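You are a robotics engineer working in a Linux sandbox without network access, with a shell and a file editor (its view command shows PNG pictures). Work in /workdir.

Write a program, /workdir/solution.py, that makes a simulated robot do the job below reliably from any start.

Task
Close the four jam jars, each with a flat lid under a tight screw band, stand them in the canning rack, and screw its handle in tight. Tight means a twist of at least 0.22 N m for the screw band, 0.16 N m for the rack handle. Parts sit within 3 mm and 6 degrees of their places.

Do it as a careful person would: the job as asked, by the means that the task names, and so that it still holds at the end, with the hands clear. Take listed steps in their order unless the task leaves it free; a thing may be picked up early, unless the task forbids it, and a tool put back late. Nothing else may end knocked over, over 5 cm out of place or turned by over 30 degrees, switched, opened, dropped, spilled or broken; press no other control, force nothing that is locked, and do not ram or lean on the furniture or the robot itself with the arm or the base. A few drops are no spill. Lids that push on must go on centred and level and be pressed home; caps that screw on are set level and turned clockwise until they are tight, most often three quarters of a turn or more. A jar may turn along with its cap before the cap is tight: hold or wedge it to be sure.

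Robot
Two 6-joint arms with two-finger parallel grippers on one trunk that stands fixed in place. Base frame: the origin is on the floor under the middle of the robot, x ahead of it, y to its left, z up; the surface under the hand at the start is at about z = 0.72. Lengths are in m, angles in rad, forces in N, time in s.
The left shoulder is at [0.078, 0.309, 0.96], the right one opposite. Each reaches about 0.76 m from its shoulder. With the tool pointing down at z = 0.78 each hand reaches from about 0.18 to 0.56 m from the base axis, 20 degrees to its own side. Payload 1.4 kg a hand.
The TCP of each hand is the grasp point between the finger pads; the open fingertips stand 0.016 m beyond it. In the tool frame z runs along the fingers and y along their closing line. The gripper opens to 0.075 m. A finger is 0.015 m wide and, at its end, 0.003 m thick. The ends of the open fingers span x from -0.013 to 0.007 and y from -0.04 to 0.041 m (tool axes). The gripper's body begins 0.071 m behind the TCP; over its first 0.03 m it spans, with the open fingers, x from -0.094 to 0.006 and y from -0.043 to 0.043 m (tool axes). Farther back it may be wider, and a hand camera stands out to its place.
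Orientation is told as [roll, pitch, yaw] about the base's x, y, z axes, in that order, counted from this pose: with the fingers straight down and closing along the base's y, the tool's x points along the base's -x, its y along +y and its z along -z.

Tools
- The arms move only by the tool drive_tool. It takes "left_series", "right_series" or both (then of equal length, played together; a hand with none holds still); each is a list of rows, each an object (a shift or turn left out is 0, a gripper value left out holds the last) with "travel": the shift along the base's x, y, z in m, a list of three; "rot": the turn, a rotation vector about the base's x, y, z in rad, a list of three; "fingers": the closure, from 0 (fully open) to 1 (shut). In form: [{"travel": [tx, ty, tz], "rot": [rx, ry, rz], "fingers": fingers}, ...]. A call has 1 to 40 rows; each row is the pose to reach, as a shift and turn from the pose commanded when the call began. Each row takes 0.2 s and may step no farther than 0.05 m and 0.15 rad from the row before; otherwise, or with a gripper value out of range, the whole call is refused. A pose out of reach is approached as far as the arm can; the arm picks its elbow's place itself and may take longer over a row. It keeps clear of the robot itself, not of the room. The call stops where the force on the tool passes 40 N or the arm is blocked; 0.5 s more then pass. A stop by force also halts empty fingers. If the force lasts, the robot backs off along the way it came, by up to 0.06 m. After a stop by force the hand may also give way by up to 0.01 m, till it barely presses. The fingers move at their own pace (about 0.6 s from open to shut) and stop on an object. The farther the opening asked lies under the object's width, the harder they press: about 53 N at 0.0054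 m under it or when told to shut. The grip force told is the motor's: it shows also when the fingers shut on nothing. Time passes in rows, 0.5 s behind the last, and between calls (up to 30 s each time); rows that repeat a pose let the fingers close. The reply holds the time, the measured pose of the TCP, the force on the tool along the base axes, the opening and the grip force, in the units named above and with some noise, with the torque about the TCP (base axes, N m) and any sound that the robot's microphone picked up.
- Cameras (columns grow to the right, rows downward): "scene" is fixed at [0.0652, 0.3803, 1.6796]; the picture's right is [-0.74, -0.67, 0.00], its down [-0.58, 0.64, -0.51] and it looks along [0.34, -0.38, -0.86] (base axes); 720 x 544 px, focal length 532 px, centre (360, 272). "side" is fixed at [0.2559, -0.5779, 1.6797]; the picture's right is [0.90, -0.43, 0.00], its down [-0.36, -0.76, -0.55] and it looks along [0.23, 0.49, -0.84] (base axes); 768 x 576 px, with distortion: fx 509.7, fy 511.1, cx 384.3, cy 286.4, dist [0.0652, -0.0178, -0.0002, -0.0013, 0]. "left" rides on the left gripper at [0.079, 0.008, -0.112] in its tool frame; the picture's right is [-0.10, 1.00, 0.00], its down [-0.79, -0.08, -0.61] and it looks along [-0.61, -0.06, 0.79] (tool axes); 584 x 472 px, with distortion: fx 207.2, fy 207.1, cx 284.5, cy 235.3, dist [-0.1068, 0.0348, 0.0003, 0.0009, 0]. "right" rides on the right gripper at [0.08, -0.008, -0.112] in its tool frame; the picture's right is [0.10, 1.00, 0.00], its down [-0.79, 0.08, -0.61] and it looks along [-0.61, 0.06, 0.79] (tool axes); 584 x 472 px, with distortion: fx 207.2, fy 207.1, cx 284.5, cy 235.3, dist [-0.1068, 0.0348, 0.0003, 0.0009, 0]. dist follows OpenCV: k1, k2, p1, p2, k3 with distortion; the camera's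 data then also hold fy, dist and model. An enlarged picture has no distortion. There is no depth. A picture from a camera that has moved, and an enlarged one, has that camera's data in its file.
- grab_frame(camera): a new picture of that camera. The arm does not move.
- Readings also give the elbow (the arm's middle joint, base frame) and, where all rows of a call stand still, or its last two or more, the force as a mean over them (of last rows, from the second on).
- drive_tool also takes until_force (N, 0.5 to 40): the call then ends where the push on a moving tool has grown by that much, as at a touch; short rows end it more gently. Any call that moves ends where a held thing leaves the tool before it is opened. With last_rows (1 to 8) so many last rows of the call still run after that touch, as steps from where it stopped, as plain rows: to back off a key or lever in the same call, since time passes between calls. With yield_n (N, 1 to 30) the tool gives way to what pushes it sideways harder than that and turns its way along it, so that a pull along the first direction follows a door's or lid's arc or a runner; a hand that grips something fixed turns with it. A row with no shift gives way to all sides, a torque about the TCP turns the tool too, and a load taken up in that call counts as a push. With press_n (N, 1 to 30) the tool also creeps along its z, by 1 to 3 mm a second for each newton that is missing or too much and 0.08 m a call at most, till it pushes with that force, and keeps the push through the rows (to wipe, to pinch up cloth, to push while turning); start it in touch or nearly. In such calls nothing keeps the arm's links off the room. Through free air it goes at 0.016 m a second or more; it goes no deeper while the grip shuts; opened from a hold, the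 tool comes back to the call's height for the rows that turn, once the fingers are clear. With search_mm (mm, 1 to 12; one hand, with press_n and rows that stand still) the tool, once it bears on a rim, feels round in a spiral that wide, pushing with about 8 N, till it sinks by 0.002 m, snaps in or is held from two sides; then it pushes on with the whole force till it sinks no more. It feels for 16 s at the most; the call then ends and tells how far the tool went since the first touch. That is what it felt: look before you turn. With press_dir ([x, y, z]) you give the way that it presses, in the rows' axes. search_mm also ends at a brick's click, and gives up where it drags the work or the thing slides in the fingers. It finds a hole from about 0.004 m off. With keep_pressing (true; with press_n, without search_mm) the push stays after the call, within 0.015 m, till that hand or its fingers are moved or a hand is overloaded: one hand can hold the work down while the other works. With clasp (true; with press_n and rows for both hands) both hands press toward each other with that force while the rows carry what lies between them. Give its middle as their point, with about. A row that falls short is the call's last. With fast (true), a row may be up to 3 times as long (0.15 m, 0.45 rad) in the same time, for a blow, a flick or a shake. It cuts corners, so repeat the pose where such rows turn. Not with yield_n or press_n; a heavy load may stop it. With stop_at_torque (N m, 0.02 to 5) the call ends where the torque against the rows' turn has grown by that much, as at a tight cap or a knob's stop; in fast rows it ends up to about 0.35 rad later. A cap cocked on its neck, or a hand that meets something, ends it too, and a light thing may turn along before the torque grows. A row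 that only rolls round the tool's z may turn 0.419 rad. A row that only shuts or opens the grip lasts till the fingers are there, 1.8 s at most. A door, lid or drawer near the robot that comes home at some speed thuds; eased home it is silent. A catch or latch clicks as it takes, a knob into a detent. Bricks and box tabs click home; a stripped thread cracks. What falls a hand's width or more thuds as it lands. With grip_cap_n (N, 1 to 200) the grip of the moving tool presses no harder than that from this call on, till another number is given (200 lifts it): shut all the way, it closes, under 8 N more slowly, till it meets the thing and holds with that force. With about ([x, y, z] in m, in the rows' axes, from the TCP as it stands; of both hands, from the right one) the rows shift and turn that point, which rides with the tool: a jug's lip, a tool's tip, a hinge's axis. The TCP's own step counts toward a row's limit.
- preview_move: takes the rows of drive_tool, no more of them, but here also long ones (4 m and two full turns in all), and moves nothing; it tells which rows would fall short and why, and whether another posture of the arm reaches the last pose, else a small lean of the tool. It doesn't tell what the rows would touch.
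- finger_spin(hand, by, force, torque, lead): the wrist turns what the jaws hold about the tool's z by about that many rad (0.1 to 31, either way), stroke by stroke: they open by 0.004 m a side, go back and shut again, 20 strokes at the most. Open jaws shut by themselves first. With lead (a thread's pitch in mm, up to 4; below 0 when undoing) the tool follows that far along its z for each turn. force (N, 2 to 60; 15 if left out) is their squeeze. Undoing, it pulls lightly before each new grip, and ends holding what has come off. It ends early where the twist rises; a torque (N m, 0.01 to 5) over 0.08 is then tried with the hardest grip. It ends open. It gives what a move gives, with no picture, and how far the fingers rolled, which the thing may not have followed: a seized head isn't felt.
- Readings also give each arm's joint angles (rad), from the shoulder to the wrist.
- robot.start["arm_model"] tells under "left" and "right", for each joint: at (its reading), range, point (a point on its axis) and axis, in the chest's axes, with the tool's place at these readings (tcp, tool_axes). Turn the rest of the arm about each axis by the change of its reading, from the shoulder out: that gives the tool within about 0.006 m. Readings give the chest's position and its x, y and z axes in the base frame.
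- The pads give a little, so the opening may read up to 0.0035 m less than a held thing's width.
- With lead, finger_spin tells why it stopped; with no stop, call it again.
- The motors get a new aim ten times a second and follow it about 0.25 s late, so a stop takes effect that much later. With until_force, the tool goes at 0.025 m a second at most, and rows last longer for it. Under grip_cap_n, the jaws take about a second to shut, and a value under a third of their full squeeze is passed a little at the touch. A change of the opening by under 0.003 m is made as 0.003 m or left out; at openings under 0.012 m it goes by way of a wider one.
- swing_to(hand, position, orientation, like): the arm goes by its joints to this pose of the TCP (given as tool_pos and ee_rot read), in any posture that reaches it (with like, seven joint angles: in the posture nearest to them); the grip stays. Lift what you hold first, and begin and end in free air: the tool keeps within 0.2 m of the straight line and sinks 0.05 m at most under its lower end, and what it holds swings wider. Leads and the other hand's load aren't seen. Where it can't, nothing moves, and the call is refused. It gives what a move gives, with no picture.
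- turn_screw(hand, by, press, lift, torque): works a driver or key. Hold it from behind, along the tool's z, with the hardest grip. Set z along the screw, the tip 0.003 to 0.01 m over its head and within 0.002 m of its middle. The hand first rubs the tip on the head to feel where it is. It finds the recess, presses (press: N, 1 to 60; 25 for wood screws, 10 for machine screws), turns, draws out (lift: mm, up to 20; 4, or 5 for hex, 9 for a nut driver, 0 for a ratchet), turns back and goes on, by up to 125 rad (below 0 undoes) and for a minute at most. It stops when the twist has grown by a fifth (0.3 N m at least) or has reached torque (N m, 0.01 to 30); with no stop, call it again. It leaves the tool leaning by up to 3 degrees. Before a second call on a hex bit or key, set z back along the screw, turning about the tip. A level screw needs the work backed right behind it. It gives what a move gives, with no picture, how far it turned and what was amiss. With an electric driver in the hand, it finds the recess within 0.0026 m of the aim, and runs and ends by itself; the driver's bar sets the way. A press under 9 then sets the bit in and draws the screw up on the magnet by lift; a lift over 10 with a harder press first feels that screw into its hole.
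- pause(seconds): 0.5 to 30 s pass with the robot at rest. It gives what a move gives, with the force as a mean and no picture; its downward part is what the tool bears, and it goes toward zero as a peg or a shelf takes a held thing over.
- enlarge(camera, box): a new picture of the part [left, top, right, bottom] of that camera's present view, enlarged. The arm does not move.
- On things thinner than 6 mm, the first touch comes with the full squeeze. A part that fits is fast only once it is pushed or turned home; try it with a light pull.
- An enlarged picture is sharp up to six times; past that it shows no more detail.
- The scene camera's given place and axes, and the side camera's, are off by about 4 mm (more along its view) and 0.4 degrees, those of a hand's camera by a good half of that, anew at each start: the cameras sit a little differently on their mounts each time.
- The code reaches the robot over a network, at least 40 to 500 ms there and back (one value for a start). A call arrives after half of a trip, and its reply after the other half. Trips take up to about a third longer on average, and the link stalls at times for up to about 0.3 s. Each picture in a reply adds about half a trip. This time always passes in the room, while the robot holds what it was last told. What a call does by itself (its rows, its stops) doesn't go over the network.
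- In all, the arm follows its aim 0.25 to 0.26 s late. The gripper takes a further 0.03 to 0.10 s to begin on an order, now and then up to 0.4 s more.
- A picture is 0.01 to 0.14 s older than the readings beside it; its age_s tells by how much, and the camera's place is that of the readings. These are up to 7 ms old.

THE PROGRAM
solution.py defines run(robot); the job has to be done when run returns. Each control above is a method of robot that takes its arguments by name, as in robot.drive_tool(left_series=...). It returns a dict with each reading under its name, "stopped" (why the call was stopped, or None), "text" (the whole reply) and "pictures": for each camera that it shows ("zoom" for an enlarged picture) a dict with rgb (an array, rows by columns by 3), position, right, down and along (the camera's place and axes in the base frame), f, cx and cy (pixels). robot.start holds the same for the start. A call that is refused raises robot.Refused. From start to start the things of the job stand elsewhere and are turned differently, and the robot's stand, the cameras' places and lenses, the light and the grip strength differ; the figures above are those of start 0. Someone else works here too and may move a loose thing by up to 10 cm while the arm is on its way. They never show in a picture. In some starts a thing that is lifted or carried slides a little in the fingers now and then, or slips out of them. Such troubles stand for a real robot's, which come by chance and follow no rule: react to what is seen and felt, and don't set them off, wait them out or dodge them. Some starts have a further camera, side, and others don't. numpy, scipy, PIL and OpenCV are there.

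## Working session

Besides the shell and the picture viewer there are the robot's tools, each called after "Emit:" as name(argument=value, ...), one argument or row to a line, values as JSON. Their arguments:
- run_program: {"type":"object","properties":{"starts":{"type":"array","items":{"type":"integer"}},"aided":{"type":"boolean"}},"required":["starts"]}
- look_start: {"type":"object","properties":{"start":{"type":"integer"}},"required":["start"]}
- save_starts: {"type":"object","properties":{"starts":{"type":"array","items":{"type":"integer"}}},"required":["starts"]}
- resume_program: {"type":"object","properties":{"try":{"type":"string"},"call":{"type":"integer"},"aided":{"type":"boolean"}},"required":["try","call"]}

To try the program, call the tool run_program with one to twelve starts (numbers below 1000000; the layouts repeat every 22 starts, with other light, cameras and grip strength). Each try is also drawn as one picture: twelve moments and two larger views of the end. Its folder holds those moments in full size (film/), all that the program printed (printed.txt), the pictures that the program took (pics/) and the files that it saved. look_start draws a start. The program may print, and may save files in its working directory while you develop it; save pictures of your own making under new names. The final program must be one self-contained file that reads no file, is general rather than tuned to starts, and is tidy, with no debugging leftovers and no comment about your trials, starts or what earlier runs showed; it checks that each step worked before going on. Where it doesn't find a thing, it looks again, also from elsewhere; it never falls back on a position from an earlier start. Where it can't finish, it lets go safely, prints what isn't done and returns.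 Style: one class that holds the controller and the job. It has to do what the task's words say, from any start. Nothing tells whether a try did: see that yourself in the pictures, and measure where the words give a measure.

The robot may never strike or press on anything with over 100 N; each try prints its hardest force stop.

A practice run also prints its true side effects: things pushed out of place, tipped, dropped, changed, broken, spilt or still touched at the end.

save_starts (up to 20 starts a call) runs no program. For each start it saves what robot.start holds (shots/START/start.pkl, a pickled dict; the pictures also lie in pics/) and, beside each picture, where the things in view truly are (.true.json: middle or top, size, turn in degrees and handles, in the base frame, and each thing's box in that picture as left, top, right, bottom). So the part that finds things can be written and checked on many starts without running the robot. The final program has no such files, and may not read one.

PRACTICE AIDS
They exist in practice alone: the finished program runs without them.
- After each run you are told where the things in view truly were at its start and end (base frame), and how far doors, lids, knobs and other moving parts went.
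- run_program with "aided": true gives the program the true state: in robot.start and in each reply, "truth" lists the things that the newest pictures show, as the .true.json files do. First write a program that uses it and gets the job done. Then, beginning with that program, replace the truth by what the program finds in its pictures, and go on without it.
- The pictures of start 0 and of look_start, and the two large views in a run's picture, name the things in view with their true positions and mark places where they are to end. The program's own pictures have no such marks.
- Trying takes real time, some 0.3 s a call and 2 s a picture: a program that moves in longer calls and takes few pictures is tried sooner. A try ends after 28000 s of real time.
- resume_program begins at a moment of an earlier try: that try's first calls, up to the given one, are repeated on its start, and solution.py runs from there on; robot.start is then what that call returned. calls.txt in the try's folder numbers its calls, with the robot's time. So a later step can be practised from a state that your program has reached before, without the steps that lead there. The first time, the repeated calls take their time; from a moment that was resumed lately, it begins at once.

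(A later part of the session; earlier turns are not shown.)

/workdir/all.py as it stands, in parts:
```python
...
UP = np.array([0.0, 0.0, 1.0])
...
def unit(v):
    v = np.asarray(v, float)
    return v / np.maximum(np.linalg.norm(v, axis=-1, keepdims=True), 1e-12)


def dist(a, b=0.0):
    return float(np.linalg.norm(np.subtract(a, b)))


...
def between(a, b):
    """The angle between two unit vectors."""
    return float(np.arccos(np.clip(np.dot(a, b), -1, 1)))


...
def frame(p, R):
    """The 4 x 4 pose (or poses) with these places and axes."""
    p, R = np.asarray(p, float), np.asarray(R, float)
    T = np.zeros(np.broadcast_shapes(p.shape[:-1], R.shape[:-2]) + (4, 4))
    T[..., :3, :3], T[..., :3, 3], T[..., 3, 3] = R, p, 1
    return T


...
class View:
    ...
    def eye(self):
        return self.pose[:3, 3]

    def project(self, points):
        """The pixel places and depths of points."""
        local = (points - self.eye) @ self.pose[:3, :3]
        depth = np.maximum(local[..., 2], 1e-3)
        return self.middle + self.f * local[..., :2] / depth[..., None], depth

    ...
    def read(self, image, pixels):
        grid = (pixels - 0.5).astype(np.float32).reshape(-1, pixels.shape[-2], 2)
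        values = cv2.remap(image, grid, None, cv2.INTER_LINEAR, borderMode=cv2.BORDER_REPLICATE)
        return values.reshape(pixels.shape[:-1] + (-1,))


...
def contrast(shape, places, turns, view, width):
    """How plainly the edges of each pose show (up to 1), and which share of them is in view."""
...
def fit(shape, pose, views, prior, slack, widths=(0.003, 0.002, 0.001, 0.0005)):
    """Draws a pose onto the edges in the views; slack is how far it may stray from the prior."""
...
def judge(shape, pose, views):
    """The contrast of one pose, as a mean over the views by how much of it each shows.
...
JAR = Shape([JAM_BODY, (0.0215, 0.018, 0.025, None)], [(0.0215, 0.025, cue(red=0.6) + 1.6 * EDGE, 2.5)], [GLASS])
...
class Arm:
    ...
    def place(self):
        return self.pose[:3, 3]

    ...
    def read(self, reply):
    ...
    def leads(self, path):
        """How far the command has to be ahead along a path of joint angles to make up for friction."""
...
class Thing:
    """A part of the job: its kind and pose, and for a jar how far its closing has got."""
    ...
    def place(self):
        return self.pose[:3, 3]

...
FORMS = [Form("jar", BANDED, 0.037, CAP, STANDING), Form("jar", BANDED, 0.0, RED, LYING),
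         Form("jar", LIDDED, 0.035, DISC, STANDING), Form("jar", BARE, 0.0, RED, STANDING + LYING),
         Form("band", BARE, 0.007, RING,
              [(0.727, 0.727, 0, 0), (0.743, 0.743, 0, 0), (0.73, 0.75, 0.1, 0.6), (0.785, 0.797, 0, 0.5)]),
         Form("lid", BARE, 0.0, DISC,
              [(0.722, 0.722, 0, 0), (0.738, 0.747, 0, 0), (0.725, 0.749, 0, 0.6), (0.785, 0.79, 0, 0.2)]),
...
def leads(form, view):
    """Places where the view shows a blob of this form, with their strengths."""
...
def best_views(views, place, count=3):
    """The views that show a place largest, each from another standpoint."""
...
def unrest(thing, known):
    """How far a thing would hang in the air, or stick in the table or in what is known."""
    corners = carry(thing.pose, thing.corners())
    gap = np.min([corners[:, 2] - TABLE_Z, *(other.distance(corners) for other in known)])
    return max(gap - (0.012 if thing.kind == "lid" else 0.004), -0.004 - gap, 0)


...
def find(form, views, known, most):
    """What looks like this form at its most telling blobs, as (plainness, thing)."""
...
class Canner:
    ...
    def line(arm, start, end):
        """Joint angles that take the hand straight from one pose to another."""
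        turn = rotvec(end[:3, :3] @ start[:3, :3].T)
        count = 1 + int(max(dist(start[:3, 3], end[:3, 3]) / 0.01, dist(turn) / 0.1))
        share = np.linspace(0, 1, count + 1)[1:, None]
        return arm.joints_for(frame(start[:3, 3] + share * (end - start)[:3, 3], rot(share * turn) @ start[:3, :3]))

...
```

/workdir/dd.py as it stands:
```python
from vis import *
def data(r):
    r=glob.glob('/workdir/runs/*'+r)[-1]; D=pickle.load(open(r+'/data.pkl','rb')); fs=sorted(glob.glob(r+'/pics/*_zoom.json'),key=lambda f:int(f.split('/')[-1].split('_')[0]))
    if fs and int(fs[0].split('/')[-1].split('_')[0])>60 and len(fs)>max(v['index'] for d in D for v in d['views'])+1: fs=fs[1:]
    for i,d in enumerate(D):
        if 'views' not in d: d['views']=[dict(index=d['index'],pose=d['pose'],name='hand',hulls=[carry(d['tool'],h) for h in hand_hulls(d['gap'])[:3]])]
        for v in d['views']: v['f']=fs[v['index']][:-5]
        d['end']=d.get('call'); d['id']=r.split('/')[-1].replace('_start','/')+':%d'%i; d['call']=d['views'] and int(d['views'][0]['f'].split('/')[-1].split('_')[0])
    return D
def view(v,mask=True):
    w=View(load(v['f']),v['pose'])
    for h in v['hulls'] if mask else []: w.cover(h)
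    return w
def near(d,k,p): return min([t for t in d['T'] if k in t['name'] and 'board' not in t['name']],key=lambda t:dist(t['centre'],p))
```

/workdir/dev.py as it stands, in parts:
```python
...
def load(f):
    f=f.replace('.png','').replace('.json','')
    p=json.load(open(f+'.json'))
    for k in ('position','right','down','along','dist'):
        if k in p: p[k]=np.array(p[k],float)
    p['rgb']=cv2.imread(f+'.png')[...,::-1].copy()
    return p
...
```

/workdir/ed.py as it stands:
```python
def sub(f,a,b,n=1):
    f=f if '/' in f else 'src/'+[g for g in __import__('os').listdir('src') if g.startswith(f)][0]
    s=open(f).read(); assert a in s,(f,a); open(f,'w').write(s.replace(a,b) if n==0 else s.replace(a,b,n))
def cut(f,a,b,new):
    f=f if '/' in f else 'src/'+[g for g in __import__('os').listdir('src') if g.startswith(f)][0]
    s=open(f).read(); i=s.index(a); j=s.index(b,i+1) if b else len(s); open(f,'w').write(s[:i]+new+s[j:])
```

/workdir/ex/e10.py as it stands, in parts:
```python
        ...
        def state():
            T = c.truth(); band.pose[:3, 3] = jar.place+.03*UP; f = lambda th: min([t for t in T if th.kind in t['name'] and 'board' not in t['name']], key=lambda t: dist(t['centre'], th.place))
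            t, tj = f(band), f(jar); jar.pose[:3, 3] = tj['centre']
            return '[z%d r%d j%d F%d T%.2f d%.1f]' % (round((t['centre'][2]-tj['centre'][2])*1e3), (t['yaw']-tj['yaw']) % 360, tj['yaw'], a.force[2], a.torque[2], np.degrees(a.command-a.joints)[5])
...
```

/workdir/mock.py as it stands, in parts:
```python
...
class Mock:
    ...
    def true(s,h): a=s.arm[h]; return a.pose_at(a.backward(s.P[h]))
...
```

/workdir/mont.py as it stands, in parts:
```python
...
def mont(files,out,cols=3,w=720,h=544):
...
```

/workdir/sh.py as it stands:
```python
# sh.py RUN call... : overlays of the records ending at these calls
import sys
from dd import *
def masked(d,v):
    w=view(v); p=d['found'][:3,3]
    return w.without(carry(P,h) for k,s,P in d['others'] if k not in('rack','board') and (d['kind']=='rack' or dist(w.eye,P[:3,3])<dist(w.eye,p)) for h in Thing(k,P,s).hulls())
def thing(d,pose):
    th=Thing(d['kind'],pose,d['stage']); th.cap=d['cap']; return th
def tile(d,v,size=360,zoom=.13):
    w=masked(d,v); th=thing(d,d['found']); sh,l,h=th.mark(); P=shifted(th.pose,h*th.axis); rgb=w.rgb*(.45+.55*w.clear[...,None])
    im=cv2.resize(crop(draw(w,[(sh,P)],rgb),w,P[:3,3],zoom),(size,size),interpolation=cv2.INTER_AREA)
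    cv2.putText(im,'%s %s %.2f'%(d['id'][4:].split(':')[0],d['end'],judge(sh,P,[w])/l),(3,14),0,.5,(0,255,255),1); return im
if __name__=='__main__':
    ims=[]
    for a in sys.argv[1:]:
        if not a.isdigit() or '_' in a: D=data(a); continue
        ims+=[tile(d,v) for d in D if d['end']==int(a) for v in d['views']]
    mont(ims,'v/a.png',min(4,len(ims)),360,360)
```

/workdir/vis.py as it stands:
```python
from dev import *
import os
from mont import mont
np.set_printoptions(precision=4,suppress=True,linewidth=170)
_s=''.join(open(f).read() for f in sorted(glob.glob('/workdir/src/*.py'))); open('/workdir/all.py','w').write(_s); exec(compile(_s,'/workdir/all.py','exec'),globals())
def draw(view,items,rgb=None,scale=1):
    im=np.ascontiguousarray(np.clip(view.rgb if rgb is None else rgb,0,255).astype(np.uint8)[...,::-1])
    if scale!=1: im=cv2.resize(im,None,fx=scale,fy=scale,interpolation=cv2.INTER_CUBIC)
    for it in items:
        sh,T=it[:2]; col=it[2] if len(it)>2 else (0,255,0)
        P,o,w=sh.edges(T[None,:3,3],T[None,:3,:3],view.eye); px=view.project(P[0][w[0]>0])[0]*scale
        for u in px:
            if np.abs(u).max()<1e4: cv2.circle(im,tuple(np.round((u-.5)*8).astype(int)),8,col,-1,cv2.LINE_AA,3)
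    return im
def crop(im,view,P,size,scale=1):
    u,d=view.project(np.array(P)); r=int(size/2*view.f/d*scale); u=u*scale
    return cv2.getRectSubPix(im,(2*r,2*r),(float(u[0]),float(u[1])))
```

View /workdir/v/a.png

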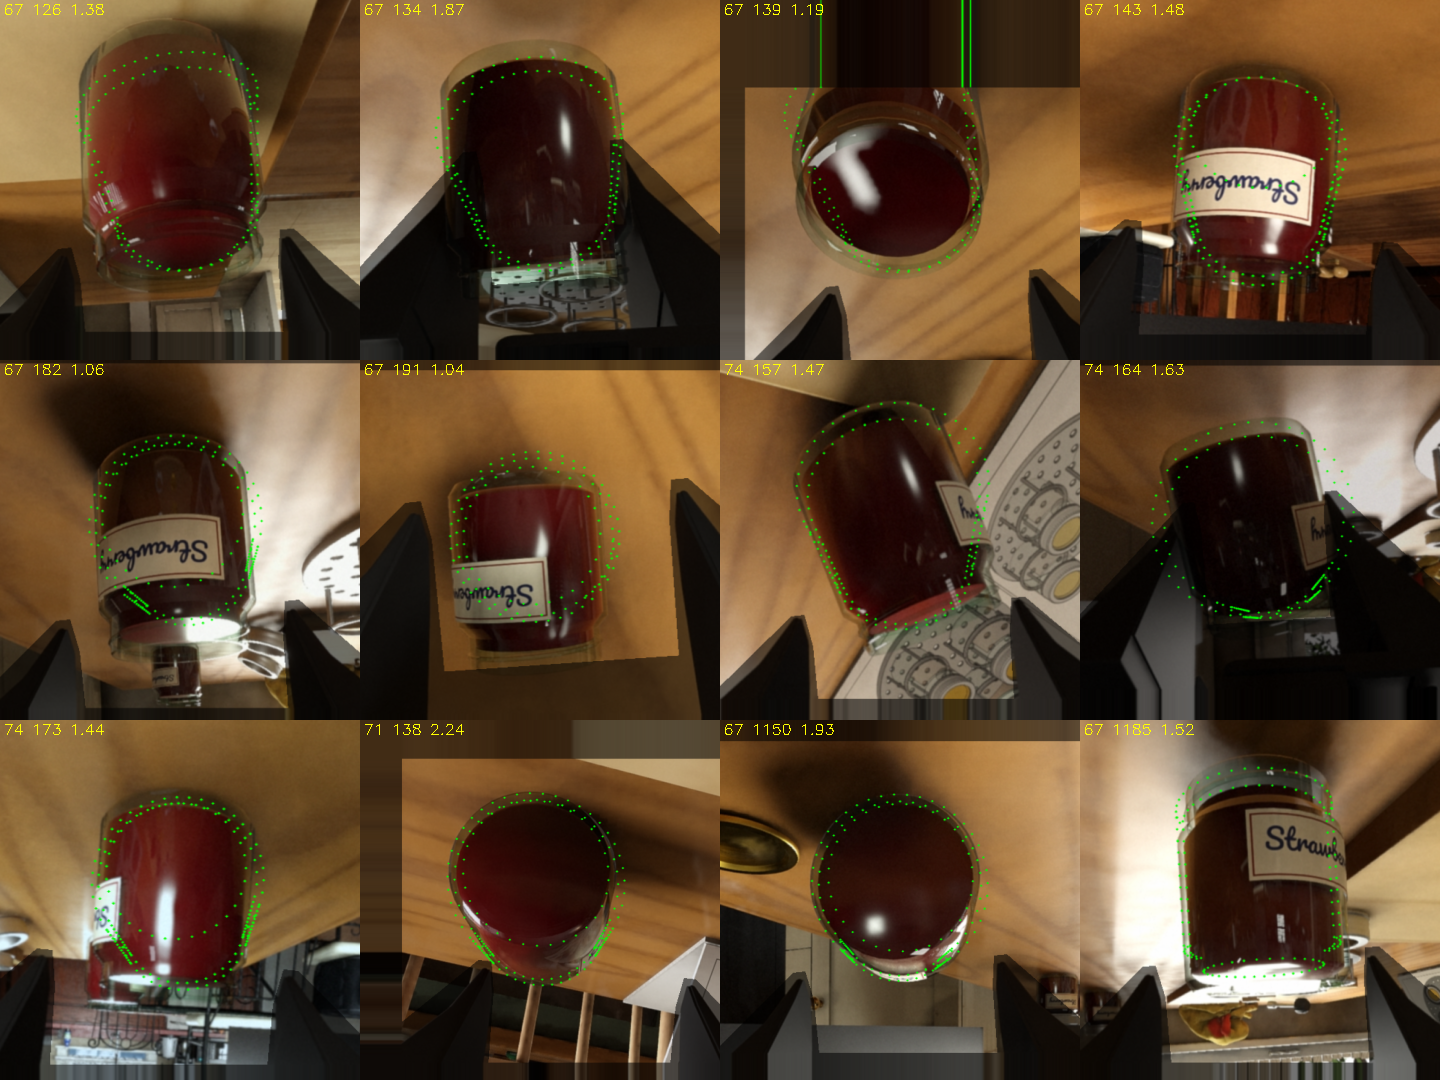

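```bash
cd /workdir && export OMP_NUM_THREADS=1 && ls runs | sed 's/_start.*//' | uniq | tail -8 && ls runs/02*/data.pkl && python3 - <<'E'
from dd import *
D=data('024_start67')
d=[d for d in D if d['end']==1150][0]
for t in d['T']: print({k:v for k,v in t.items()})
E
```

```text
017
018
019
020
021
022
023
024
runs/021_start45/data.pkl
runs/021_start47/data.pkl
runs/021_start50/data.pkl
runs/021_start54/data.pkl
runs/021_start62/data.pkl
runs/021_start64/data.pkl
runs/023_start54/data.pkl
runs/024_start66/data.pkl
runs/024_start67/data.pkl
runs/024_start69/data.pkl
runs/024_start71/data.pkl
runs/024_start72/data.pkl
runs/024_start74/data.pkl
{'name': 'canning rack', 'centre': [0.499, -0.079, 0.737], 'size': [0.196, 0.196, 0.035], 'yaw': 5.0, 'tilt': 0, 'foot_top_z': [0.72, 0.755]}
{'name': 'strawberry jam jar', 'centre': [0.262, 0.228, 0.753], 'size': [0.056, 0.056, 0.066], 'yaw': 125.0, 'tilt': 0, 'foot_top_z': [0.72, 0.786]}
{'name': 'flat lid', 'centre': [0.235, 0.143, 0.722], 'size': [0.05, 0.05, 0.004], 'yaw': -134.0, 'tilt': 0, 'foot_top_z': [0.72, 0.724]}
{'name': 'strawberry jam jar', 'centre': [0.298, 0.114, 0.747], 'size': [0.056, 0.056, 0.066], 'yaw': 158.0, 'tilt': 90, 'foot_top_z': [0.709, 0.786]}
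{'name': 'flat lid', 'centre': [0.262, 0.229, 0.786], 'size': [0.05, 0.05, 0.004], 'yaw': -36.0, 'tilt': 0, 'foot_top_z': [0.784, 0.788]}
{'name': 'strawberry jam jar', 'centre': [0.302, -0.452, 0.753], 'size': [0.056, 0.056, 0.066], 'yaw': 71.0, 'tilt': 0, 'foot_top_z': [0.72, 0.786]}
{'name': 'flat lid', 'centre': [0.302, -0.452, 0.786], 'size': [0.05, 0.05, 0.004], 'yaw': -33.0, 'tilt': 0, 'foot_top_z': [0.784, 0.788]}
{'name': 'strawberry jam jar', 'centre': [0.298, -0.347, 0.753], 'size': [0.056, 0.056, 0.066], 'yaw': 151.0, 'tilt': 0, 'foot_top_z': [0.72, 0.786]}
{'name': 'flat lid', 'centre': [0.298, -0.347, 0.786], 'size': [0.05, 0.05, 0.004], 'yaw': -150.0, 'tilt': 0, 'foot_top_z': [0.784, 0.788]}
{'name': 'screw band', 'centre': [0.444, 0.16, 0.743], 'size': [0.057, 0.057, 0.014], 'yaw': -16.0, 'tilt': 0, 'foot_top_z': [0.736, 0.75]}
{'name': 'screw band', 'centre': [0.262, 0.228, 0.783], 'size': [0.057, 0.057, 0.014], 'yaw': -84.0, 'tilt': 0, 'foot_top_z': [0.776, 0.79]}
{'name': 'screw band', 'centre': [0.302, -0.452, 0.783], 'size': [0.057, 0.057, 0.014], 'yaw': -151.0, 'tilt': 0, 'foot_top_z': [0.776, 0.79]}
{'name': 'screw band', 'centre': [0.298, -0.347, 0.783], 'size': [0.057, 0.057, 0.014], 'yaw': 95.0, 'tilt': 0, 'foot_top_z': [0.776, 0.79]}
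{'name': 'rack handle', 'centre': [0.658, -0.45, 0.749], 'size': [0.032, 0.032, 0.102], 'yaw': -44.0, 'tilt': 84, 'foot_top_z': [0.723, 0.775]}
{'name': 'jam jar board', 'centre': [0.562, 0.243, 0.732], 'size': [0.27, 0.28, 0.025], 'yaw': -88.0, 'tilt': 0, 'foot_top_z': [0.72, 0.745]}
```

```bash
cd /workdir && export OMP_NUM_THREADS=1 && cat > t37.py <<'E'
# global jar search on single hand views
import sys,time
from sh import *
RUNS=['021_start45','021_start47','021_start50','021_start54','021_start62','021_start64','024_start66','024_start67','024_start69','024_start71','024_start72','024_start74']
def offset(D):
    e=[d['found'][:3,3]-near(d,d['kind'],d['found'][:3,3])['centre'] for d in D if d['tag']=='sight' and d['kind'] in('jar','lid','band') and any(d['kind'] in t['name'] and 'board' not in t['name'] for t in d['T'])]
    return np.median(e,0)*[1,1,0]
def cases(kind='jar',stage=0,runs=RUNS):
    out=[]
    for r in runs:
        D=data(r); off=offset(D)
        for d in D:
            if d['tag']=='sight' and d['kind']==kind and d['stage']==stage and d['views'] and any(kind in t['name'] and 'board' not in t['name'] for t in d['T']):
                t=near(d,kind,d['found'][:3,3]-off)
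                if dist(t['centre']+off,d['found'][:3,3])<.04: out.append((d,np.array(t['centre'])+off,t['tilt']))
    return out
if __name__=='__main__':
    C=cases(); print(len(C)); pickle.dump(C,open('jars.pkl','wb'))
    print([(d['id'],d['end'],t) for d,p,t in C if t>3])
E
python3 t37.py
```

```text
Traceback (most recent call last):
  File "/workdir/t37.py", line 18, in <module>
    C=cases(); print(len(C)); pickle.dump(C,open('jars.pkl','wb'))
  File "/workdir/t37.py", line 11, in cases
    D=data(r); off=offset(D)
                   ~~~~~~^^^
  File "/workdir/t37.py", line 6, in offset
    e=[d['found'][:3,3]-near(d,d['kind'],d['found'][:3,3])['centre'] for d in D if d['tag']=='sight' and d['kind'] in('jar','lid','band') and any(d['kind'] in t['name'] and 'board' not in t['name'] for t in d['T'])]
       ~^^^^^^^^^
KeyError: 'found'
```

```bash
cd /workdir && export OMP_NUM_THREADS=1 && python3 - <<'E'
from dd import *
D=data('021_start45'); d=D[3]; print({k:(type(v).__name__) for k,v in d.items()}); print(d['tag'],d['kind'],[(v['name']) for v in d['views']])
E
```

```text
{'tag': 'str', 'kind': 'str', 'stage': 'int', 'views': 'list', 'tool': 'ndarray', 'gap': 'float', 'held': 'tuple', 'guess': 'ndarray', 't': 'dict', 'T': 'list', 'end': 'NoneType', 'id': 'str', 'call': 'int'}
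held jar ['right', 'scene', 'side']
```

```bash
cd /workdir && export OMP_NUM_THREADS=1 && python3 - <<'E'
from ed import *
sub('./t37.py',"def offset(D):\n","def offset(D):\n    if 'found' not in D[0]: return np.zeros(3)\n")
sub('./t37.py',"        for d in D:\n            if d['tag']","        for d in D:\n            if 'found' not in d and d['guess'] is not None: d['found']=d['guess']; d['others']=[]; d['cap']=.033 if d['stage']==1 else .033; d['end']=d['call']; d['views']=d['views'][:1]\n            if d['tag']")
E
python3 t37.py
```

```text
Traceback (most recent call last):
  File "/workdir/t37.py", line 20, in <module>
    C=cases(); print(len(C)); pickle.dump(C,open('jars.pkl','wb'))
  File "/workdir/t37.py", line 14, in cases
    if 'found' not in d and d['guess'] is not None: d['found']=d['guess']; d['others']=[]; d['cap']=.033 if d['stage']==1 else .033; d['end']=d['call']; d['views']=d['views'][:1]
                            ~^^^^^^^^^
KeyError: 'guess'
```

```bash
cd /workdir && export OMP_NUM_THREADS=1 && sed -i "s/and d\['guess'\] is not None/and d.get('guess') is not None/; s/if d\['tag'\]=='sight' and d\['kind'\]==kind/if 'found' in d and d['tag']=='sight' and d['kind']==kind/" t37.py && python3 t37.py
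```

```text
147
[('024/67:20', 191, 90), ('024/67:133', 1121, 90), ('024/67:136', 1150, 90), ('024/67:138', 1162, 90), ('024/67:140', 1173, 90), ('024/67:142', 1185, 180), ('024/71:12', 138, 90), ('024/71:14', 148, 90), ('024/71:16', 158, 90), ('024/71:18', 168, 90), ('024/71:20', 178, 90), ('024/71:22', 188, 90), ('024/74:10', 157, 21), ('024/74:17', 196, 90)]
```

```bash
cd /workdir && export OMP_NUM_THREADS=1 && cat > t38.py <<'E'
import sys,time
from sh import *
C=pickle.load(open('jars.pkl','rb'))
def anyhow(shape,place,views,n=2500,tries=8,spread=.008):
    rng=np.random.default_rng(0); turns=Rotation.random(n,random_state=0).as_matrix(); places=place+rng.uniform(-spread,spread,(n,3))
    sc=0
    for v in views:
        s,share=contrast(shape,places,turns,v,.004); sc=sc+s*np.minimum(1,share/shape.enough)
    chosen=[]
    for i in np.argsort(-sc):
        if all(turns[i,:,2]@turns[j,:,2]<.9 for j in chosen): chosen.append(i)
        if len(chosen)==tries: break
    slack=np.array([.01,.01,.01,.2,.2,.2]); out=[]
    for i in chosen:
        P=frame(places[i],turns[i])
        for w in ((.005,.004,.003),(.003,.002,.001,.0005)): P=fit(shape,P,views,P,slack,w)
        out.append((judge(shape,P,views)/.27,P))
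    return sorted(out,key=lambda o:-o[0])
if __name__=='__main__':
  shape=eval(sys.argv[2]) if len(sys.argv)>2 else JAR
  bad=0; marg=[]
  for k,(d,p,t) in enumerate(C):
    if t<3 and k%3 and dist(d['found'][:3,3],p)<.005 or k%2!=int(sys.argv[1]): continue
    w=masked(d,d['views'][0]); t0=time.time()
    out=anyhow(shape,p+np.random.default_rng(k).uniform(-.006,.006,3),[w]); s,P=out[0]
    tilt=np.degrees(between(P[:3,2],UP)); ok=abs(tilt-t)<12 and dist(P[:3,3],p)<.007
    second=max([o[0] for o in out if o[1][:3,2]@P[:3,2]<.9],default=0); bad+=not ok; marg.append(s-second)
    if not ok or t>3 or s-second<.2: print(d['id'],d['end'],'OK ' if ok else 'BAD','%.2f/%.2f'%(s,second),'tilt %.0f/%d'%(tilt,t),np.round((P[:3,3]-p)*1e3),'%.1fs'%(time.time()-t0))
  print('bad',bad,'of',len(marg),'margin',np.percentile(marg,[10,50]).round(2))
E
python3 t38.py 0 > m1.txt & python3 t38.py 1 > m2.txt; wait; cat m1.txt m2.txt
```

```text
021/45:2 98 BAD 1.66/1.33 tilt 71/0 [-9. -4.  3.] 0.6s
021/45:11 161 BAD 1.84/1.83 tilt 179/0 [ 0. -1. -5.] 0.5s
021/45:59 594 BAD 1.88/1.63 tilt 4/0 [  1.  -5. -11.] 0.5s
021/47:13 201 BAD 1.87/1.34 tilt 19/0 [  7.  -9. -12.] 0.5s
021/50:77 691 BAD 1.55/1.53 tilt 12/0 [-1. -1. 16.] 0.5s
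021/54:10 150 BAD 1.56/1.39 tilt 177/0 [ 1. -0. -5.] 0.5s
021/62:8 136 BAD 1.67/1.40 tilt 177/0 [ -1.   1. -11.] 0.5s
021/62:48 468 BAD 1.37/1.30 tilt 113/0 [-3.  5. 11.] 0.5s
024/67:10 126 BAD 1.50/1.41 tilt 178/0 [-1.  0. -8.] 0.5s
024/67:13 143 BAD 1.80/1.60 tilt 176/0 [-1.  2. -6.] 0.5s
024/67:20 191 BAD 2.09/1.90 tilt 110/90 [ 1.  2. -8.] 0.5s
024/67:133 1121 BAD 1.98/1.62 tilt 102/90 [ 10.  10. -14.] 0.5s
024/67:138 1162 BAD 1.88/1.83 tilt 129/90 [ -2.  -3. -15.] 0.5s
024/67:142 1185 OK  1.93/1.86 tilt 169/180 [ 1. -3. -4.] 0.5s
024/69:9 114 BAD 2.14/1.69 tilt 165/0 [ 1.  0. -7.] 0.5s
024/71:1 72 BAD 2.56/2.46 tilt 151/0 [ -1.  -9. -11.] 0.5s
024/71:12 138 BAD 2.18/2.08 tilt 82/90 [-17.  -0.   4.] 0.5s
024/71:16 158 OK  2.24/1.98 tilt 91/90 [ 2. -1. -1.] 0.5s
024/71:20 178 OK  2.22/1.90 tilt 91/90 [ 2. -2. -1.] 0.5s
024/72:10 108 BAD 1.80/1.59 tilt 173/0 [-4. -1. -3.] 0.6s
024/74:10 157 BAD 1.53/1.44 tilt 75/21 [ 3.  3. -3.] 0.5s
024/74:13 173 BAD 2.09/1.80 tilt 178/0 [-2.  1. -7.] 0.6s
024/74:17 196 BAD 2.12/2.08 tilt 92/90 [-8.  8. -6.] 0.5s
bad 20 of 34 margin [0.05 0.28]
021/45:22 254 BAD 1.42/1.31 tilt 153/0 [ 6. -2.  0.] 0.5s
021/47:19 244 BAD 1.64/1.52 tilt 148/0 [ -2.  -2. -14.] 0.6s
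021/54:16 204 BAD 1.34/1.29 tilt 11/0 [-2. -2. 23.] 0.5s
021/64:16 195 OK  1.60/1.51 tilt 10/0 [1. 5. 1.] 0.5s
024/67:9 122 BAD 1.67/1.46 tilt 176/0 [ 1.  1. -9.] 0.5s
024/67:18 182 BAD 1.67/1.67 tilt 14/0 [ 2. -4. -7.] 0.5s
024/67:136 1150 OK  2.35/2.10 tilt 101/90 [-1. -0. -4.] 0.5s
024/67:140 1173 OK  2.06/1.67 tilt 89/90 [1. 0. 3.] 0.5s
024/71:14 148 OK  2.33/1.94 tilt 91/90 [ 2. -0. -1.] 0.5s
024/71:18 168 OK  2.25/1.92 tilt 91/90 [ 2. -1. -1.] 0.5s
024/71:22 188 OK  2.03/1.92 tilt 89/90 [ 3. -1. -1.] 0.5s
024/74:9 155 BAD 1.90/1.75 tilt 178/0 [ -3.   4. -12.] 0.5s
024/74:12 169 BAD 1.91/1.56 tilt 22/0 [-3. -4. -1.] 0.5s
024/74:15 185 BAD 2.09/1.76 tilt 176/0 [-2. -0. -7.] 0.5s
bad 8 of 33 margin [0.11 0.38]
```

```bash
cd /workdir && export OMP_NUM_THREADS=1 && cat > t39.py <<'E'
import sys
from sh import *
D=data(sys.argv[1]); d=[d for d in D if d['end']==int(sys.argv[2])][0]; p=np.array(eval(sys.argv[3])); ims=[]
V=[view(v) for v in d['views']]; B=best_views(V,p,5); print([V.index(b) for b in B])
for w in B:
    P=frame(p,np.eye(3)); P=fit(JAR,P,[w],P,[.003,.003,1e-4,1e-4,1e-4,1e-4]); rgb=w.rgb*(.45+.55*w.clear[...,None])
    im=cv2.resize(crop(draw(w,[(JAR,P)] if len(sys.argv)<5 else [],rgb),w,p,.14),(360,360),interpolation=cv2.INTER_CUBIC); print((P[:3,3]-p).round(4),round(judge(JAR,P,[w])/.27,2)); ims.append(im)
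mont(ims,'v/a.png',len(ims),360,360)
E
python3 t39.py 024_start67 77 "[.6436,.336,.769]" x
```

```text
[3, 2, 4, 8]
[ 0.0006 -0.0014  0.    ] 2.57
[ 0.0005 -0.0009  0.    ] 2.22
[-0.0006 -0.0014  0.    ] 2.29
[-0.0028 -0.0022 -0.    ] 2.84
```

View /workdir/v/a.png

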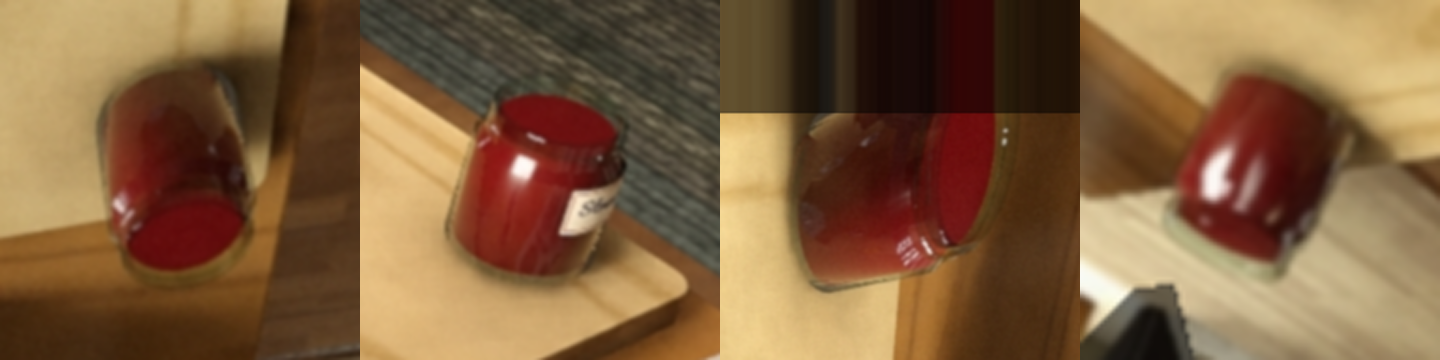

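```bash
cd /workdir && export OMP_NUM_THREADS=1 && grep "board" runs/024_start67/log.txt | head -2; cat > t40.py <<'E'
import sys
from sh import *
D=data(sys.argv[1]); d=[d for d in D if d['end']==int(sys.argv[2])][0]
V=[view(v) for v in d['views']][:int(sys.argv[3])]
known=[Thing(k,P,s) for k,s,P in d['others'] if k in('board','rack')]
form=FORMS[3]
for i,v in enumerate(V): print(i,[(round(float(s),2),p[:2].round(3).tolist()) for s,p in sorted(leads(form,v),key=first,reverse=True)[:6]])
for pl,th in find(form,V,known,7): print('%.2f'%pl,th.place.round(3),'tilt %.0f'%np.degrees(between(th.axis,UP)),'unrest %.4f'%unrest(th,known))
E
python3 t40.py 024_start67 77 7
```

```text
77     new board  [0.561 0.228 0.728] err -1.4 -14.9
167     new board  [0.561 0.228 0.728] err -1.4 -14.9
0 [(1.0, [0.637, -0.284]), (0.99, [0.613, -0.365]), (0.49, [0.691, -0.227]), (0.46, [0.61, -0.587]), (0.46, [0.523, -0.221]), (0.45, [0.499, -0.221])]
1 [(1.0, [0.637, -0.284]), (1.0, [0.676, -0.041]), (0.99, [0.616, -0.362]), (0.66, [0.718, -0.089]), (0.49, [0.688, -0.227]), (0.47, [0.271, 0.355])]
2 [(0.99, [0.676, -0.041]), (0.95, [0.664, 0.304]), (0.95, [0.613, 0.382]), (0.53, [0.79, 0.112]), (0.48, [0.274, 0.355]), (0.41, [0.571, 0.226])]
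3 [(0.94, [0.679, 0.346]), (0.91, [0.685, -0.068]), (0.81, [0.622, 0.328]), (0.79, [0.646, -0.008]), (0.43, [0.814, 0.241]), (0.43, [0.721, 0.244])]
4 [(0.66, [0.694, 0.331]), (0.63, [0.631, 0.322]), (0.58, [0.394, 0.295]), (0.41, [0.709, 0.247]), (0.4, [0.802, 0.244]), (0.4, [0.436, 0.169])]
5 [(0.72, [0.667, -0.38]), (0.69, [0.667, -0.275]), (0.54, [0.601, -0.311]), (0.5, [0.586, -0.671]), (0.48, [0.601, -0.233]), (0.47, [0.634, -0.11])]
6 [(1.0, [0.676, -0.389]), (1.0, [0.676, -0.386]), (1.0, [0.679, -0.296]), (1.0, [0.679, -0.293]), (1.0, [0.682, -0.296]), (1.0, [0.682, -0.293])]
2.09 [ 0.643 -0.29   0.768] tilt 0 unrest 0.0000
2.01 [ 0.64  -0.37   0.768] tilt 0 unrest 0.0000
2.49 [ 0.684 -0.057  0.754] tilt 0 unrest 0.0000
1.46 [0.658 0.336 0.759] tilt 76 unrest 0.0013
0.77 [0.599 0.411 0.748] tilt 88 unrest 0.0000
0.81 [ 0.625 -0.367  0.753] tilt 0 unrest 0.0000
0.40 [ 0.4   -0.332  0.758] tilt 36 unrest 0.0015
```

```bash
cd /workdir && export OMP_NUM_THREADS=1 && cat > t41.py <<'E'
from sh import *
C=pickle.load(open('jars.pkl','rb')); ims=[]
want=[('024/74',173),('024/67',143),('024/74',155),('024/67',122),('024/69',114),('024/72',108)]
for d,p,t in C:
    if (d['id'].split(':')[0],d['end']) in want:
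        w=masked(d,d['views'][0]); P=fit(JAR,frame(p,np.eye(3)),[w],frame(p,np.eye(3)),[.002,.002,1e-4,1e-4,1e-4,1e-4]); c=P[:3,3]
        print(d['id'],((c-p)*1e3).round(1),round(judge(JAR,P,[w])/.27,2),'elev %.0f'%np.degrees(np.arcsin(unit(w.eye-c)[2])))
        n=unit((w.eye-c)*[1,1,0]); D=dist((w.eye-c)[:2]); ims2=[]
        u,h=np.meshgrid(np.arange(-36,36,.15),np.arange(42,-42,-.15)); 
        # tangent surface: for radius |u| the point where the sight line touches
        r=np.abs(u)/1e3; a=np.arccos(r/D)*np.sign(u); pts=c+r[...,None]*(np.cos(a)[...,None]*n+np.sin(a)[...,None]*np.cross(UP,n))+h[...,None]/1e3*UP
        im=np.clip(w.read(w.rgb,w.project(pts)[0])*1.3,0,255).astype(np.uint8)[...,::-1].copy()
        for k in range(-40,41,10): cv2.line(im,(0,int((42-k)/.15)),(25,int((42-k)/.15)),(0,255,0),1); cv2.putText(im,str(k),(26,int((42-k)/.15)+4),0,.4,(0,255,0))
        for k in range(-30,31,5): cv2.line(im,(int((k+36)/.15),270),(int((k+36)/.15),290),(0,255,0),1)
        ims.append(im)
cv2.imwrite('v/a.png',np.vstack([np.hstack(ims[:3]),np.hstack(ims[3:6])]))
E
python3 t41.py
```

```text
024/67:9 [0.4 1.2 0.2] 1.89 elev 20
024/67:13 [0.4 1.2 0.1] 1.67 elev 17
024/69:9 [0.6 0.6 0.4] 2.14 elev 19
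024/72:10 [ 0.3 -0.1  0.1] 2.36 elev 34
024/74:9 [-3.6  4.1 -0.3] 2.28 elev 19
024/74:13 [-1.6 -2.5 -0.5] 2.07 elev 13
```

View /workdir/v/a.png

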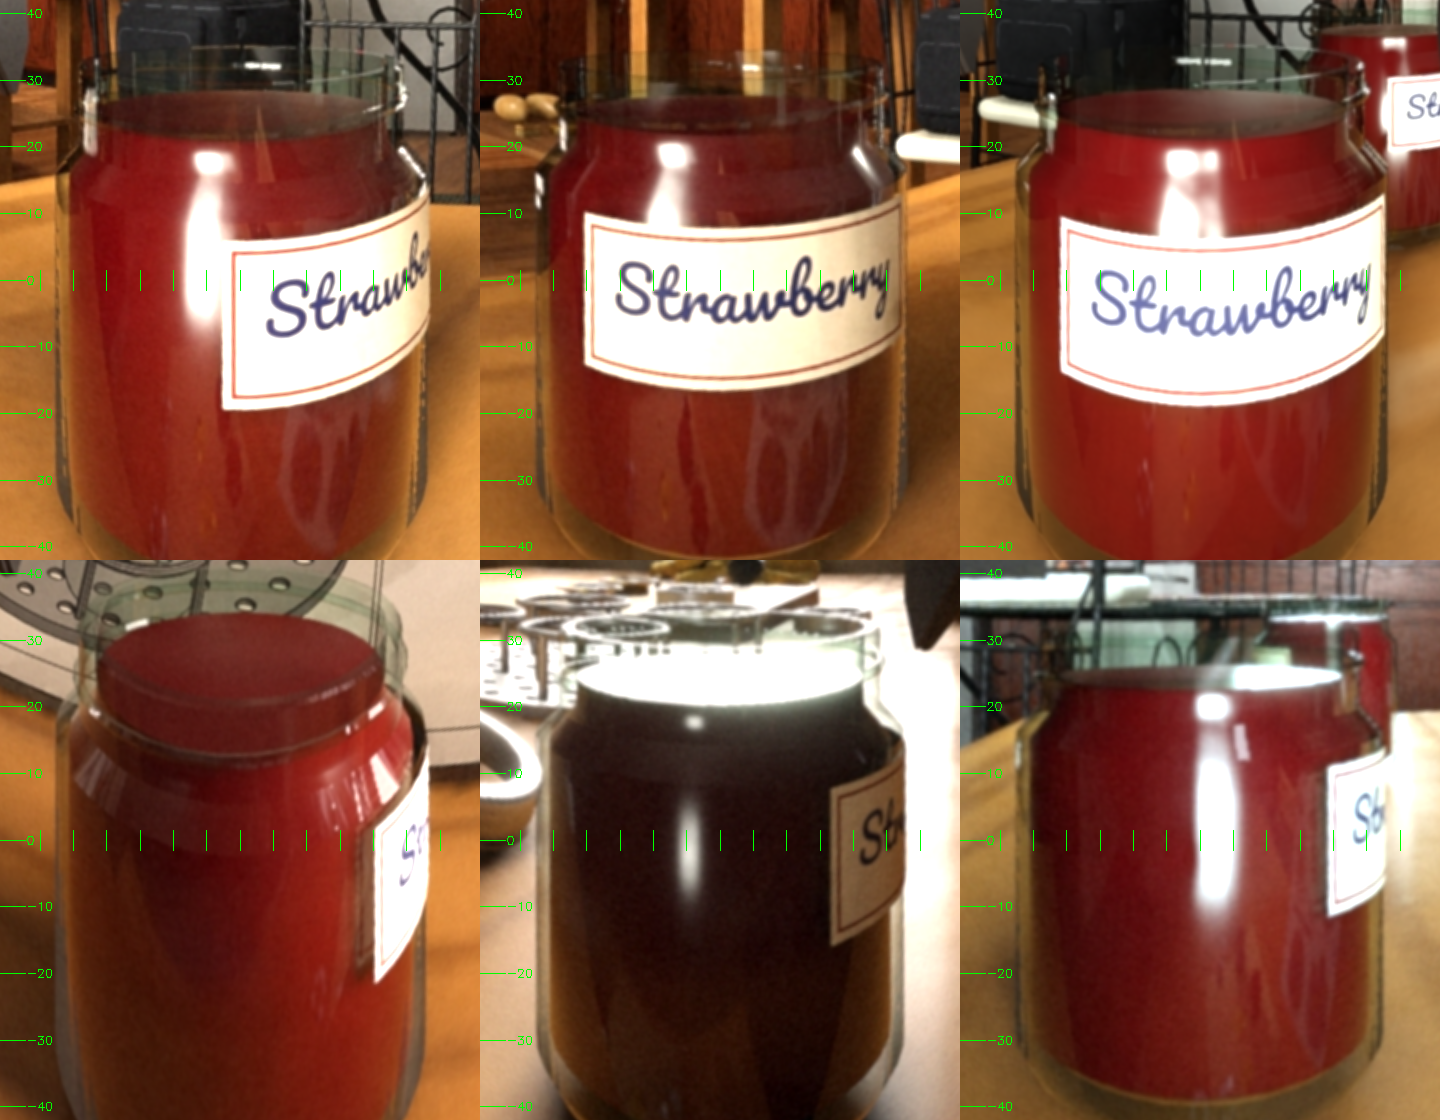

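```bash
cd /workdir && export OMP_NUM_THREADS=1 && python3 - <<'E'
import json,glob,numpy as np
for s in range(40):
    T={}
    for f in glob.glob(f'shots/{s}/pics/*.true.json'):
        j=json.load(open(f)); j=j if isinstance(j,list) else j.get('things',j)
        for t in j: T[(t['name'],tuple(t['centre']))]=t
    out=[]
    for (n,c),t in T.items():
        if 'size' not in t: continue
        if 'jam jar' in n and 'board' not in n and (t['tilt']>2): out.append('JAR %s t%d'%(list(c),t['tilt']))
        if 'handle' in n and (c[0]>.66 or c[1]<-.53 or abs(t['tilt']-84)>8): out.append('H %s t%d'%(list(c),t['tilt']))
        if 'band' in n and (t['tilt']>40 or c[0]>.6): out.append('B %s t%d'%(list(c),t['tilt']))
        if 'lid' in n and (t['tilt']>2 or c[2]<.745): out.append('L %s t%d'%(list(c),t['tilt']))
    if out and s<22 or s>=22 and any('JAR' in o for o in out): print(s,s%22,'; '.join(out))
E
```

```text
2 2 JAR [0.487, -0.201, 0.748] t88; H [0.708, -0.469, 0.743] t73
3 3 H [0.475, -0.465, 0.742] t98
4 4 JAR [0.714, 0.245, 0.747] t90; JAR [0.757, -0.403, 0.747] t90
5 5 JAR [0.706, -0.291, 0.748] t90
6 6 B [0.626, 0.264, 0.743] t0; H [0.575, -0.563, 0.74] t96
7 7 H [0.589, -0.494, 0.74] t96
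8 8 JAR [0.675, 0.116, 0.76] t21; H [0.507, -0.437, 0.743] t73
9 9 H [0.537, -0.498, 0.743] t73
10 10 H [0.518, -0.498, 0.743] t73
12 12 JAR [0.72, -0.319, 0.759] t56
13 13 JAR [0.639, 0.036, 0.747] t90; H [0.454, -0.49, 0.743] t73
14 14 JAR [0.757, -0.405, 0.747] t90; H [0.543, -0.515, 0.744] t100
16 16 JAR [0.706, -0.419, 0.748] t90
17 17 JAR [0.732, 0.141, 0.747] t90; JAR [0.613, -0.533, 0.747] t90
21 21 JAR [0.538, -0.6, 0.747] t90
24 2 JAR [0.487, -0.201, 0.748] t88; H [0.708, -0.469, 0.743] t73
26 4 JAR [0.714, 0.245, 0.747] t90; JAR [0.757, -0.403, 0.747] t90
27 5 JAR [0.706, -0.291, 0.748] t90
30 8 JAR [0.675, 0.115, 0.76] t21; H [0.507, -0.438, 0.743] t73
34 12 JAR [0.72, -0.319, 0.759] t56
35 13 JAR [0.639, 0.036, 0.747] t90; H [0.454, -0.49, 0.743] t73
36 14 JAR [0.757, -0.405, 0.747] t90; H [0.543, -0.515, 0.744] t100
38 16 JAR [0.706, -0.419, 0.748] t90
39 17 JAR [0.732, 0.141, 0.747] t90; JAR [0.613, -0.533, 0.747] t90
```

```bash
cd /workdir && export OMP_NUM_THREADS=1 && cat > lg2.py <<'E'
# lg2.py RUN arm from to : readings by call number
import sys,glob,pickle,numpy as np
r=glob.glob('/workdir/runs/*'+sys.argv[1])[-1]; L=pickle.load(open(r+'/state.pkl','rb'))['log']; a=int(sys.argv[2]=='right')
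np.set_printoptions(precision=1,suppress=True,linewidth=170)
for c,o,st,text,arms,n in L:
    if int(sys.argv[3])<=n<=int(sys.argv[4]):
        q,P,F,T,g,cmd=arms[a]; snd=[l for l in text.split('\n') if 'sound' in l.lower() or 'hear' in l.lower()]
        print(n,c[:5],P[:3,3]*1e3,'z',P[:3,2].round(2).tolist(),'F',F,'T',T.round(2).tolist(),'gap %.1f'%(g*1e3),(st or '')[:40],snd[0][:80] if snd else '')
E
python3 lg2.py 024_start66 left 195 210; echo; python3 lg2.py 024_start69 left 349 359; echo; python3 lg2.py 024_start67 left 213 222; python3 sh.py 024_start66 190 196 197 211 024_start69 343 350 351 360 410 024_start67 214
```

```text
195 drive [308.5 246.1 837.1] z [0.0, -0.0, -1.0] F [ 1.2 -0.8  0.3] T [0.0, 0.07, 0.03] gap 55.7  
198 drive [301.8 261.9 808.9] z [-0.01, -0.0, -1.0] F [ 0.4 -0.6  1.7] T [0.04, 0.03, 0.02] gap 55.7  
199 drive [302.1 264.8 807.9] z [-0.01, -0.0, -1.0] F [-0.2  0.7  0.5] T [0.05, 0.02, 0.0] gap 55.7  
200 drive [305.6 262.9 811.1] z [0.0, -0.01, -1.0] F [ 0.4  0.2 -1.2] T [0.01, -0.01, 0.03] gap 55.7  
201 drive [305.9 262.6 811.8] z [0.01, -0.01, -1.0] F [ 0.6  0.3 -0.5] T [0.01, -0.01, 0.02] gap 55.7  
202 drive [303.7 263.1 810.9] z [-0.0, -0.0, -1.0] F [1.6 1.  0.5] T [0.03, 0.01, 0.02] gap 55.7  
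203 drive [303.9 263.  810.9] z [0.0, -0.0, -1.0] F [-0.2  0.3 -1.1] T [0.03, 0.01, 0.02] gap 55.7  
204 drive [306.5 262.1 811.9] z [0.01, -0.01, -1.0] F [ 0.9  0.  -1.3] T [-0.03, 0.06, 0.0] gap 55.7  
205 drive [304.9 262.7 811.8] z [0.0, -0.01, -1.0] F [ 0.5 -0.1 -1.6] T [0.03, 0.03, 0.03] gap 55.7  
206 drive [303.7 262.8 801.8] z [-0.0, -0.0, -1.0] F [-0.4  1.2  3.7] T [-0.09, 0.07, -0.01] gap 55.7  
207 drive [302.9 263.2 800.5] z [-0.01, 0.0, -1.0] F [ 0.7 -0.2  1. ] T [0.02, 0.04, 0.01] gap 69.5  
208 drive [303.9 262.5 835.4] z [-0.0, -0.01, -1.0] F [ 0.  -0.5 -1.4] T [-0.03, -0.01, 0.02] gap 69.5  
210 drive [306.8 263.3 862.1] z [0.01, -0.01, -1.0] F [ 1.6 -1.5 -0.8] T [0.01, 0.02, -0.03] gap 69.5  

349 drive [317.4 133.8 834. ] z [-0.21, -0.33, -0.92] F [-1.3  0.6  0.1] T [-0.03, 0.02, 0.02] gap 55.8  
352 drive [309.9 120.7 810.4] z [-0.19, -0.34, -0.92] F [-0.6  1.2  1.1] T [0.01, -0.02, 0.0] gap 55.8  
353 drive [308.5 118.8 810.2] z [-0.19, -0.33, -0.92] F [-1.   0.7  0.2] T [0.01, 0.01, -0.01] gap 55.8  
354 drive [309.  118.7 810.6] z [-0.19, -0.33, -0.92] F [-1.8 -0.2 -0.5] T [0.0, 0.0, 0.01] gap 55.8  
355 drive [309.2 118.3 802.6] z [-0.19, -0.34, -0.92] F [-0.9 -0.7  2. ] T [0.06, -0.02, -0.01] gap 55.4  
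356 drive [309.2 118.3 802.3] z [-0.19, -0.34, -0.92] F [-0.7  0.4  1.4] T [-0.02, 0.04, 0.02] gap 69.5  
357 drive [310.6 118.  838.6] z [-0.18, -0.34, -0.92] F [-0.4 -0.6 -0.3] T [0.0, 0.0, -0.02] gap 69.5  
359 drive [313.1 117.  864.3] z [-0.17, -0.34, -0.92] F [ 1.6 -0.8 -0.6] T [0.02, 0.01, 0.02] gap 69.5  

215 drive [308.8 240.6 809.9] z [-0.05, -0.26, -0.96] F [-2.7 -0.4  1. ] T [-0.04, -0.02, -0.01] gap 55.9  
216 drive [316.  240.6 812.9] z [-0.04, -0.26, -0.96] F [-0.3  0.6  0.3] T [-0.03, -0.07, -0.01] gap 55.9  
217 drive [314.5 240.1 813.1] z [-0.04, -0.26, -0.96] F [0.2 0.2 0.3] T [-0.01, 0.01, -0.03] gap 55.9  
218 drive [314.3 240.1 811.6] z [-0.05, -0.26, -0.96] F [-1.7 -1.   0.7] T [-0.01, -0.03, -0.01] gap 55.9  
219 drive [314.5 240.6 811.5] z [-0.05, -0.27, -0.96] F [-0.7 -0.8  0.4] T [-0.02, -0.01, -0.03] gap 55.9  
220 drive [315.3 240.5 801.8] z [-0.04, -0.27, -0.96] F [0.5 1.1 3.3] T [0.04, -0.07, 0.05] gap 55.5  
221 drive [315.1 240.5 801.6] z [-0.04, -0.27, -0.96] F [ 0.2 -0.5  1. ] T [0.02, -0.01, -0.01] gap 69.5  
222 drive [315.7 240.7 837. ] z [-0.04, -0.27, -0.96] F [-0.2 -0.7 -1.3] T [0.0, -0.02, -0.01] gap 69.5  
```

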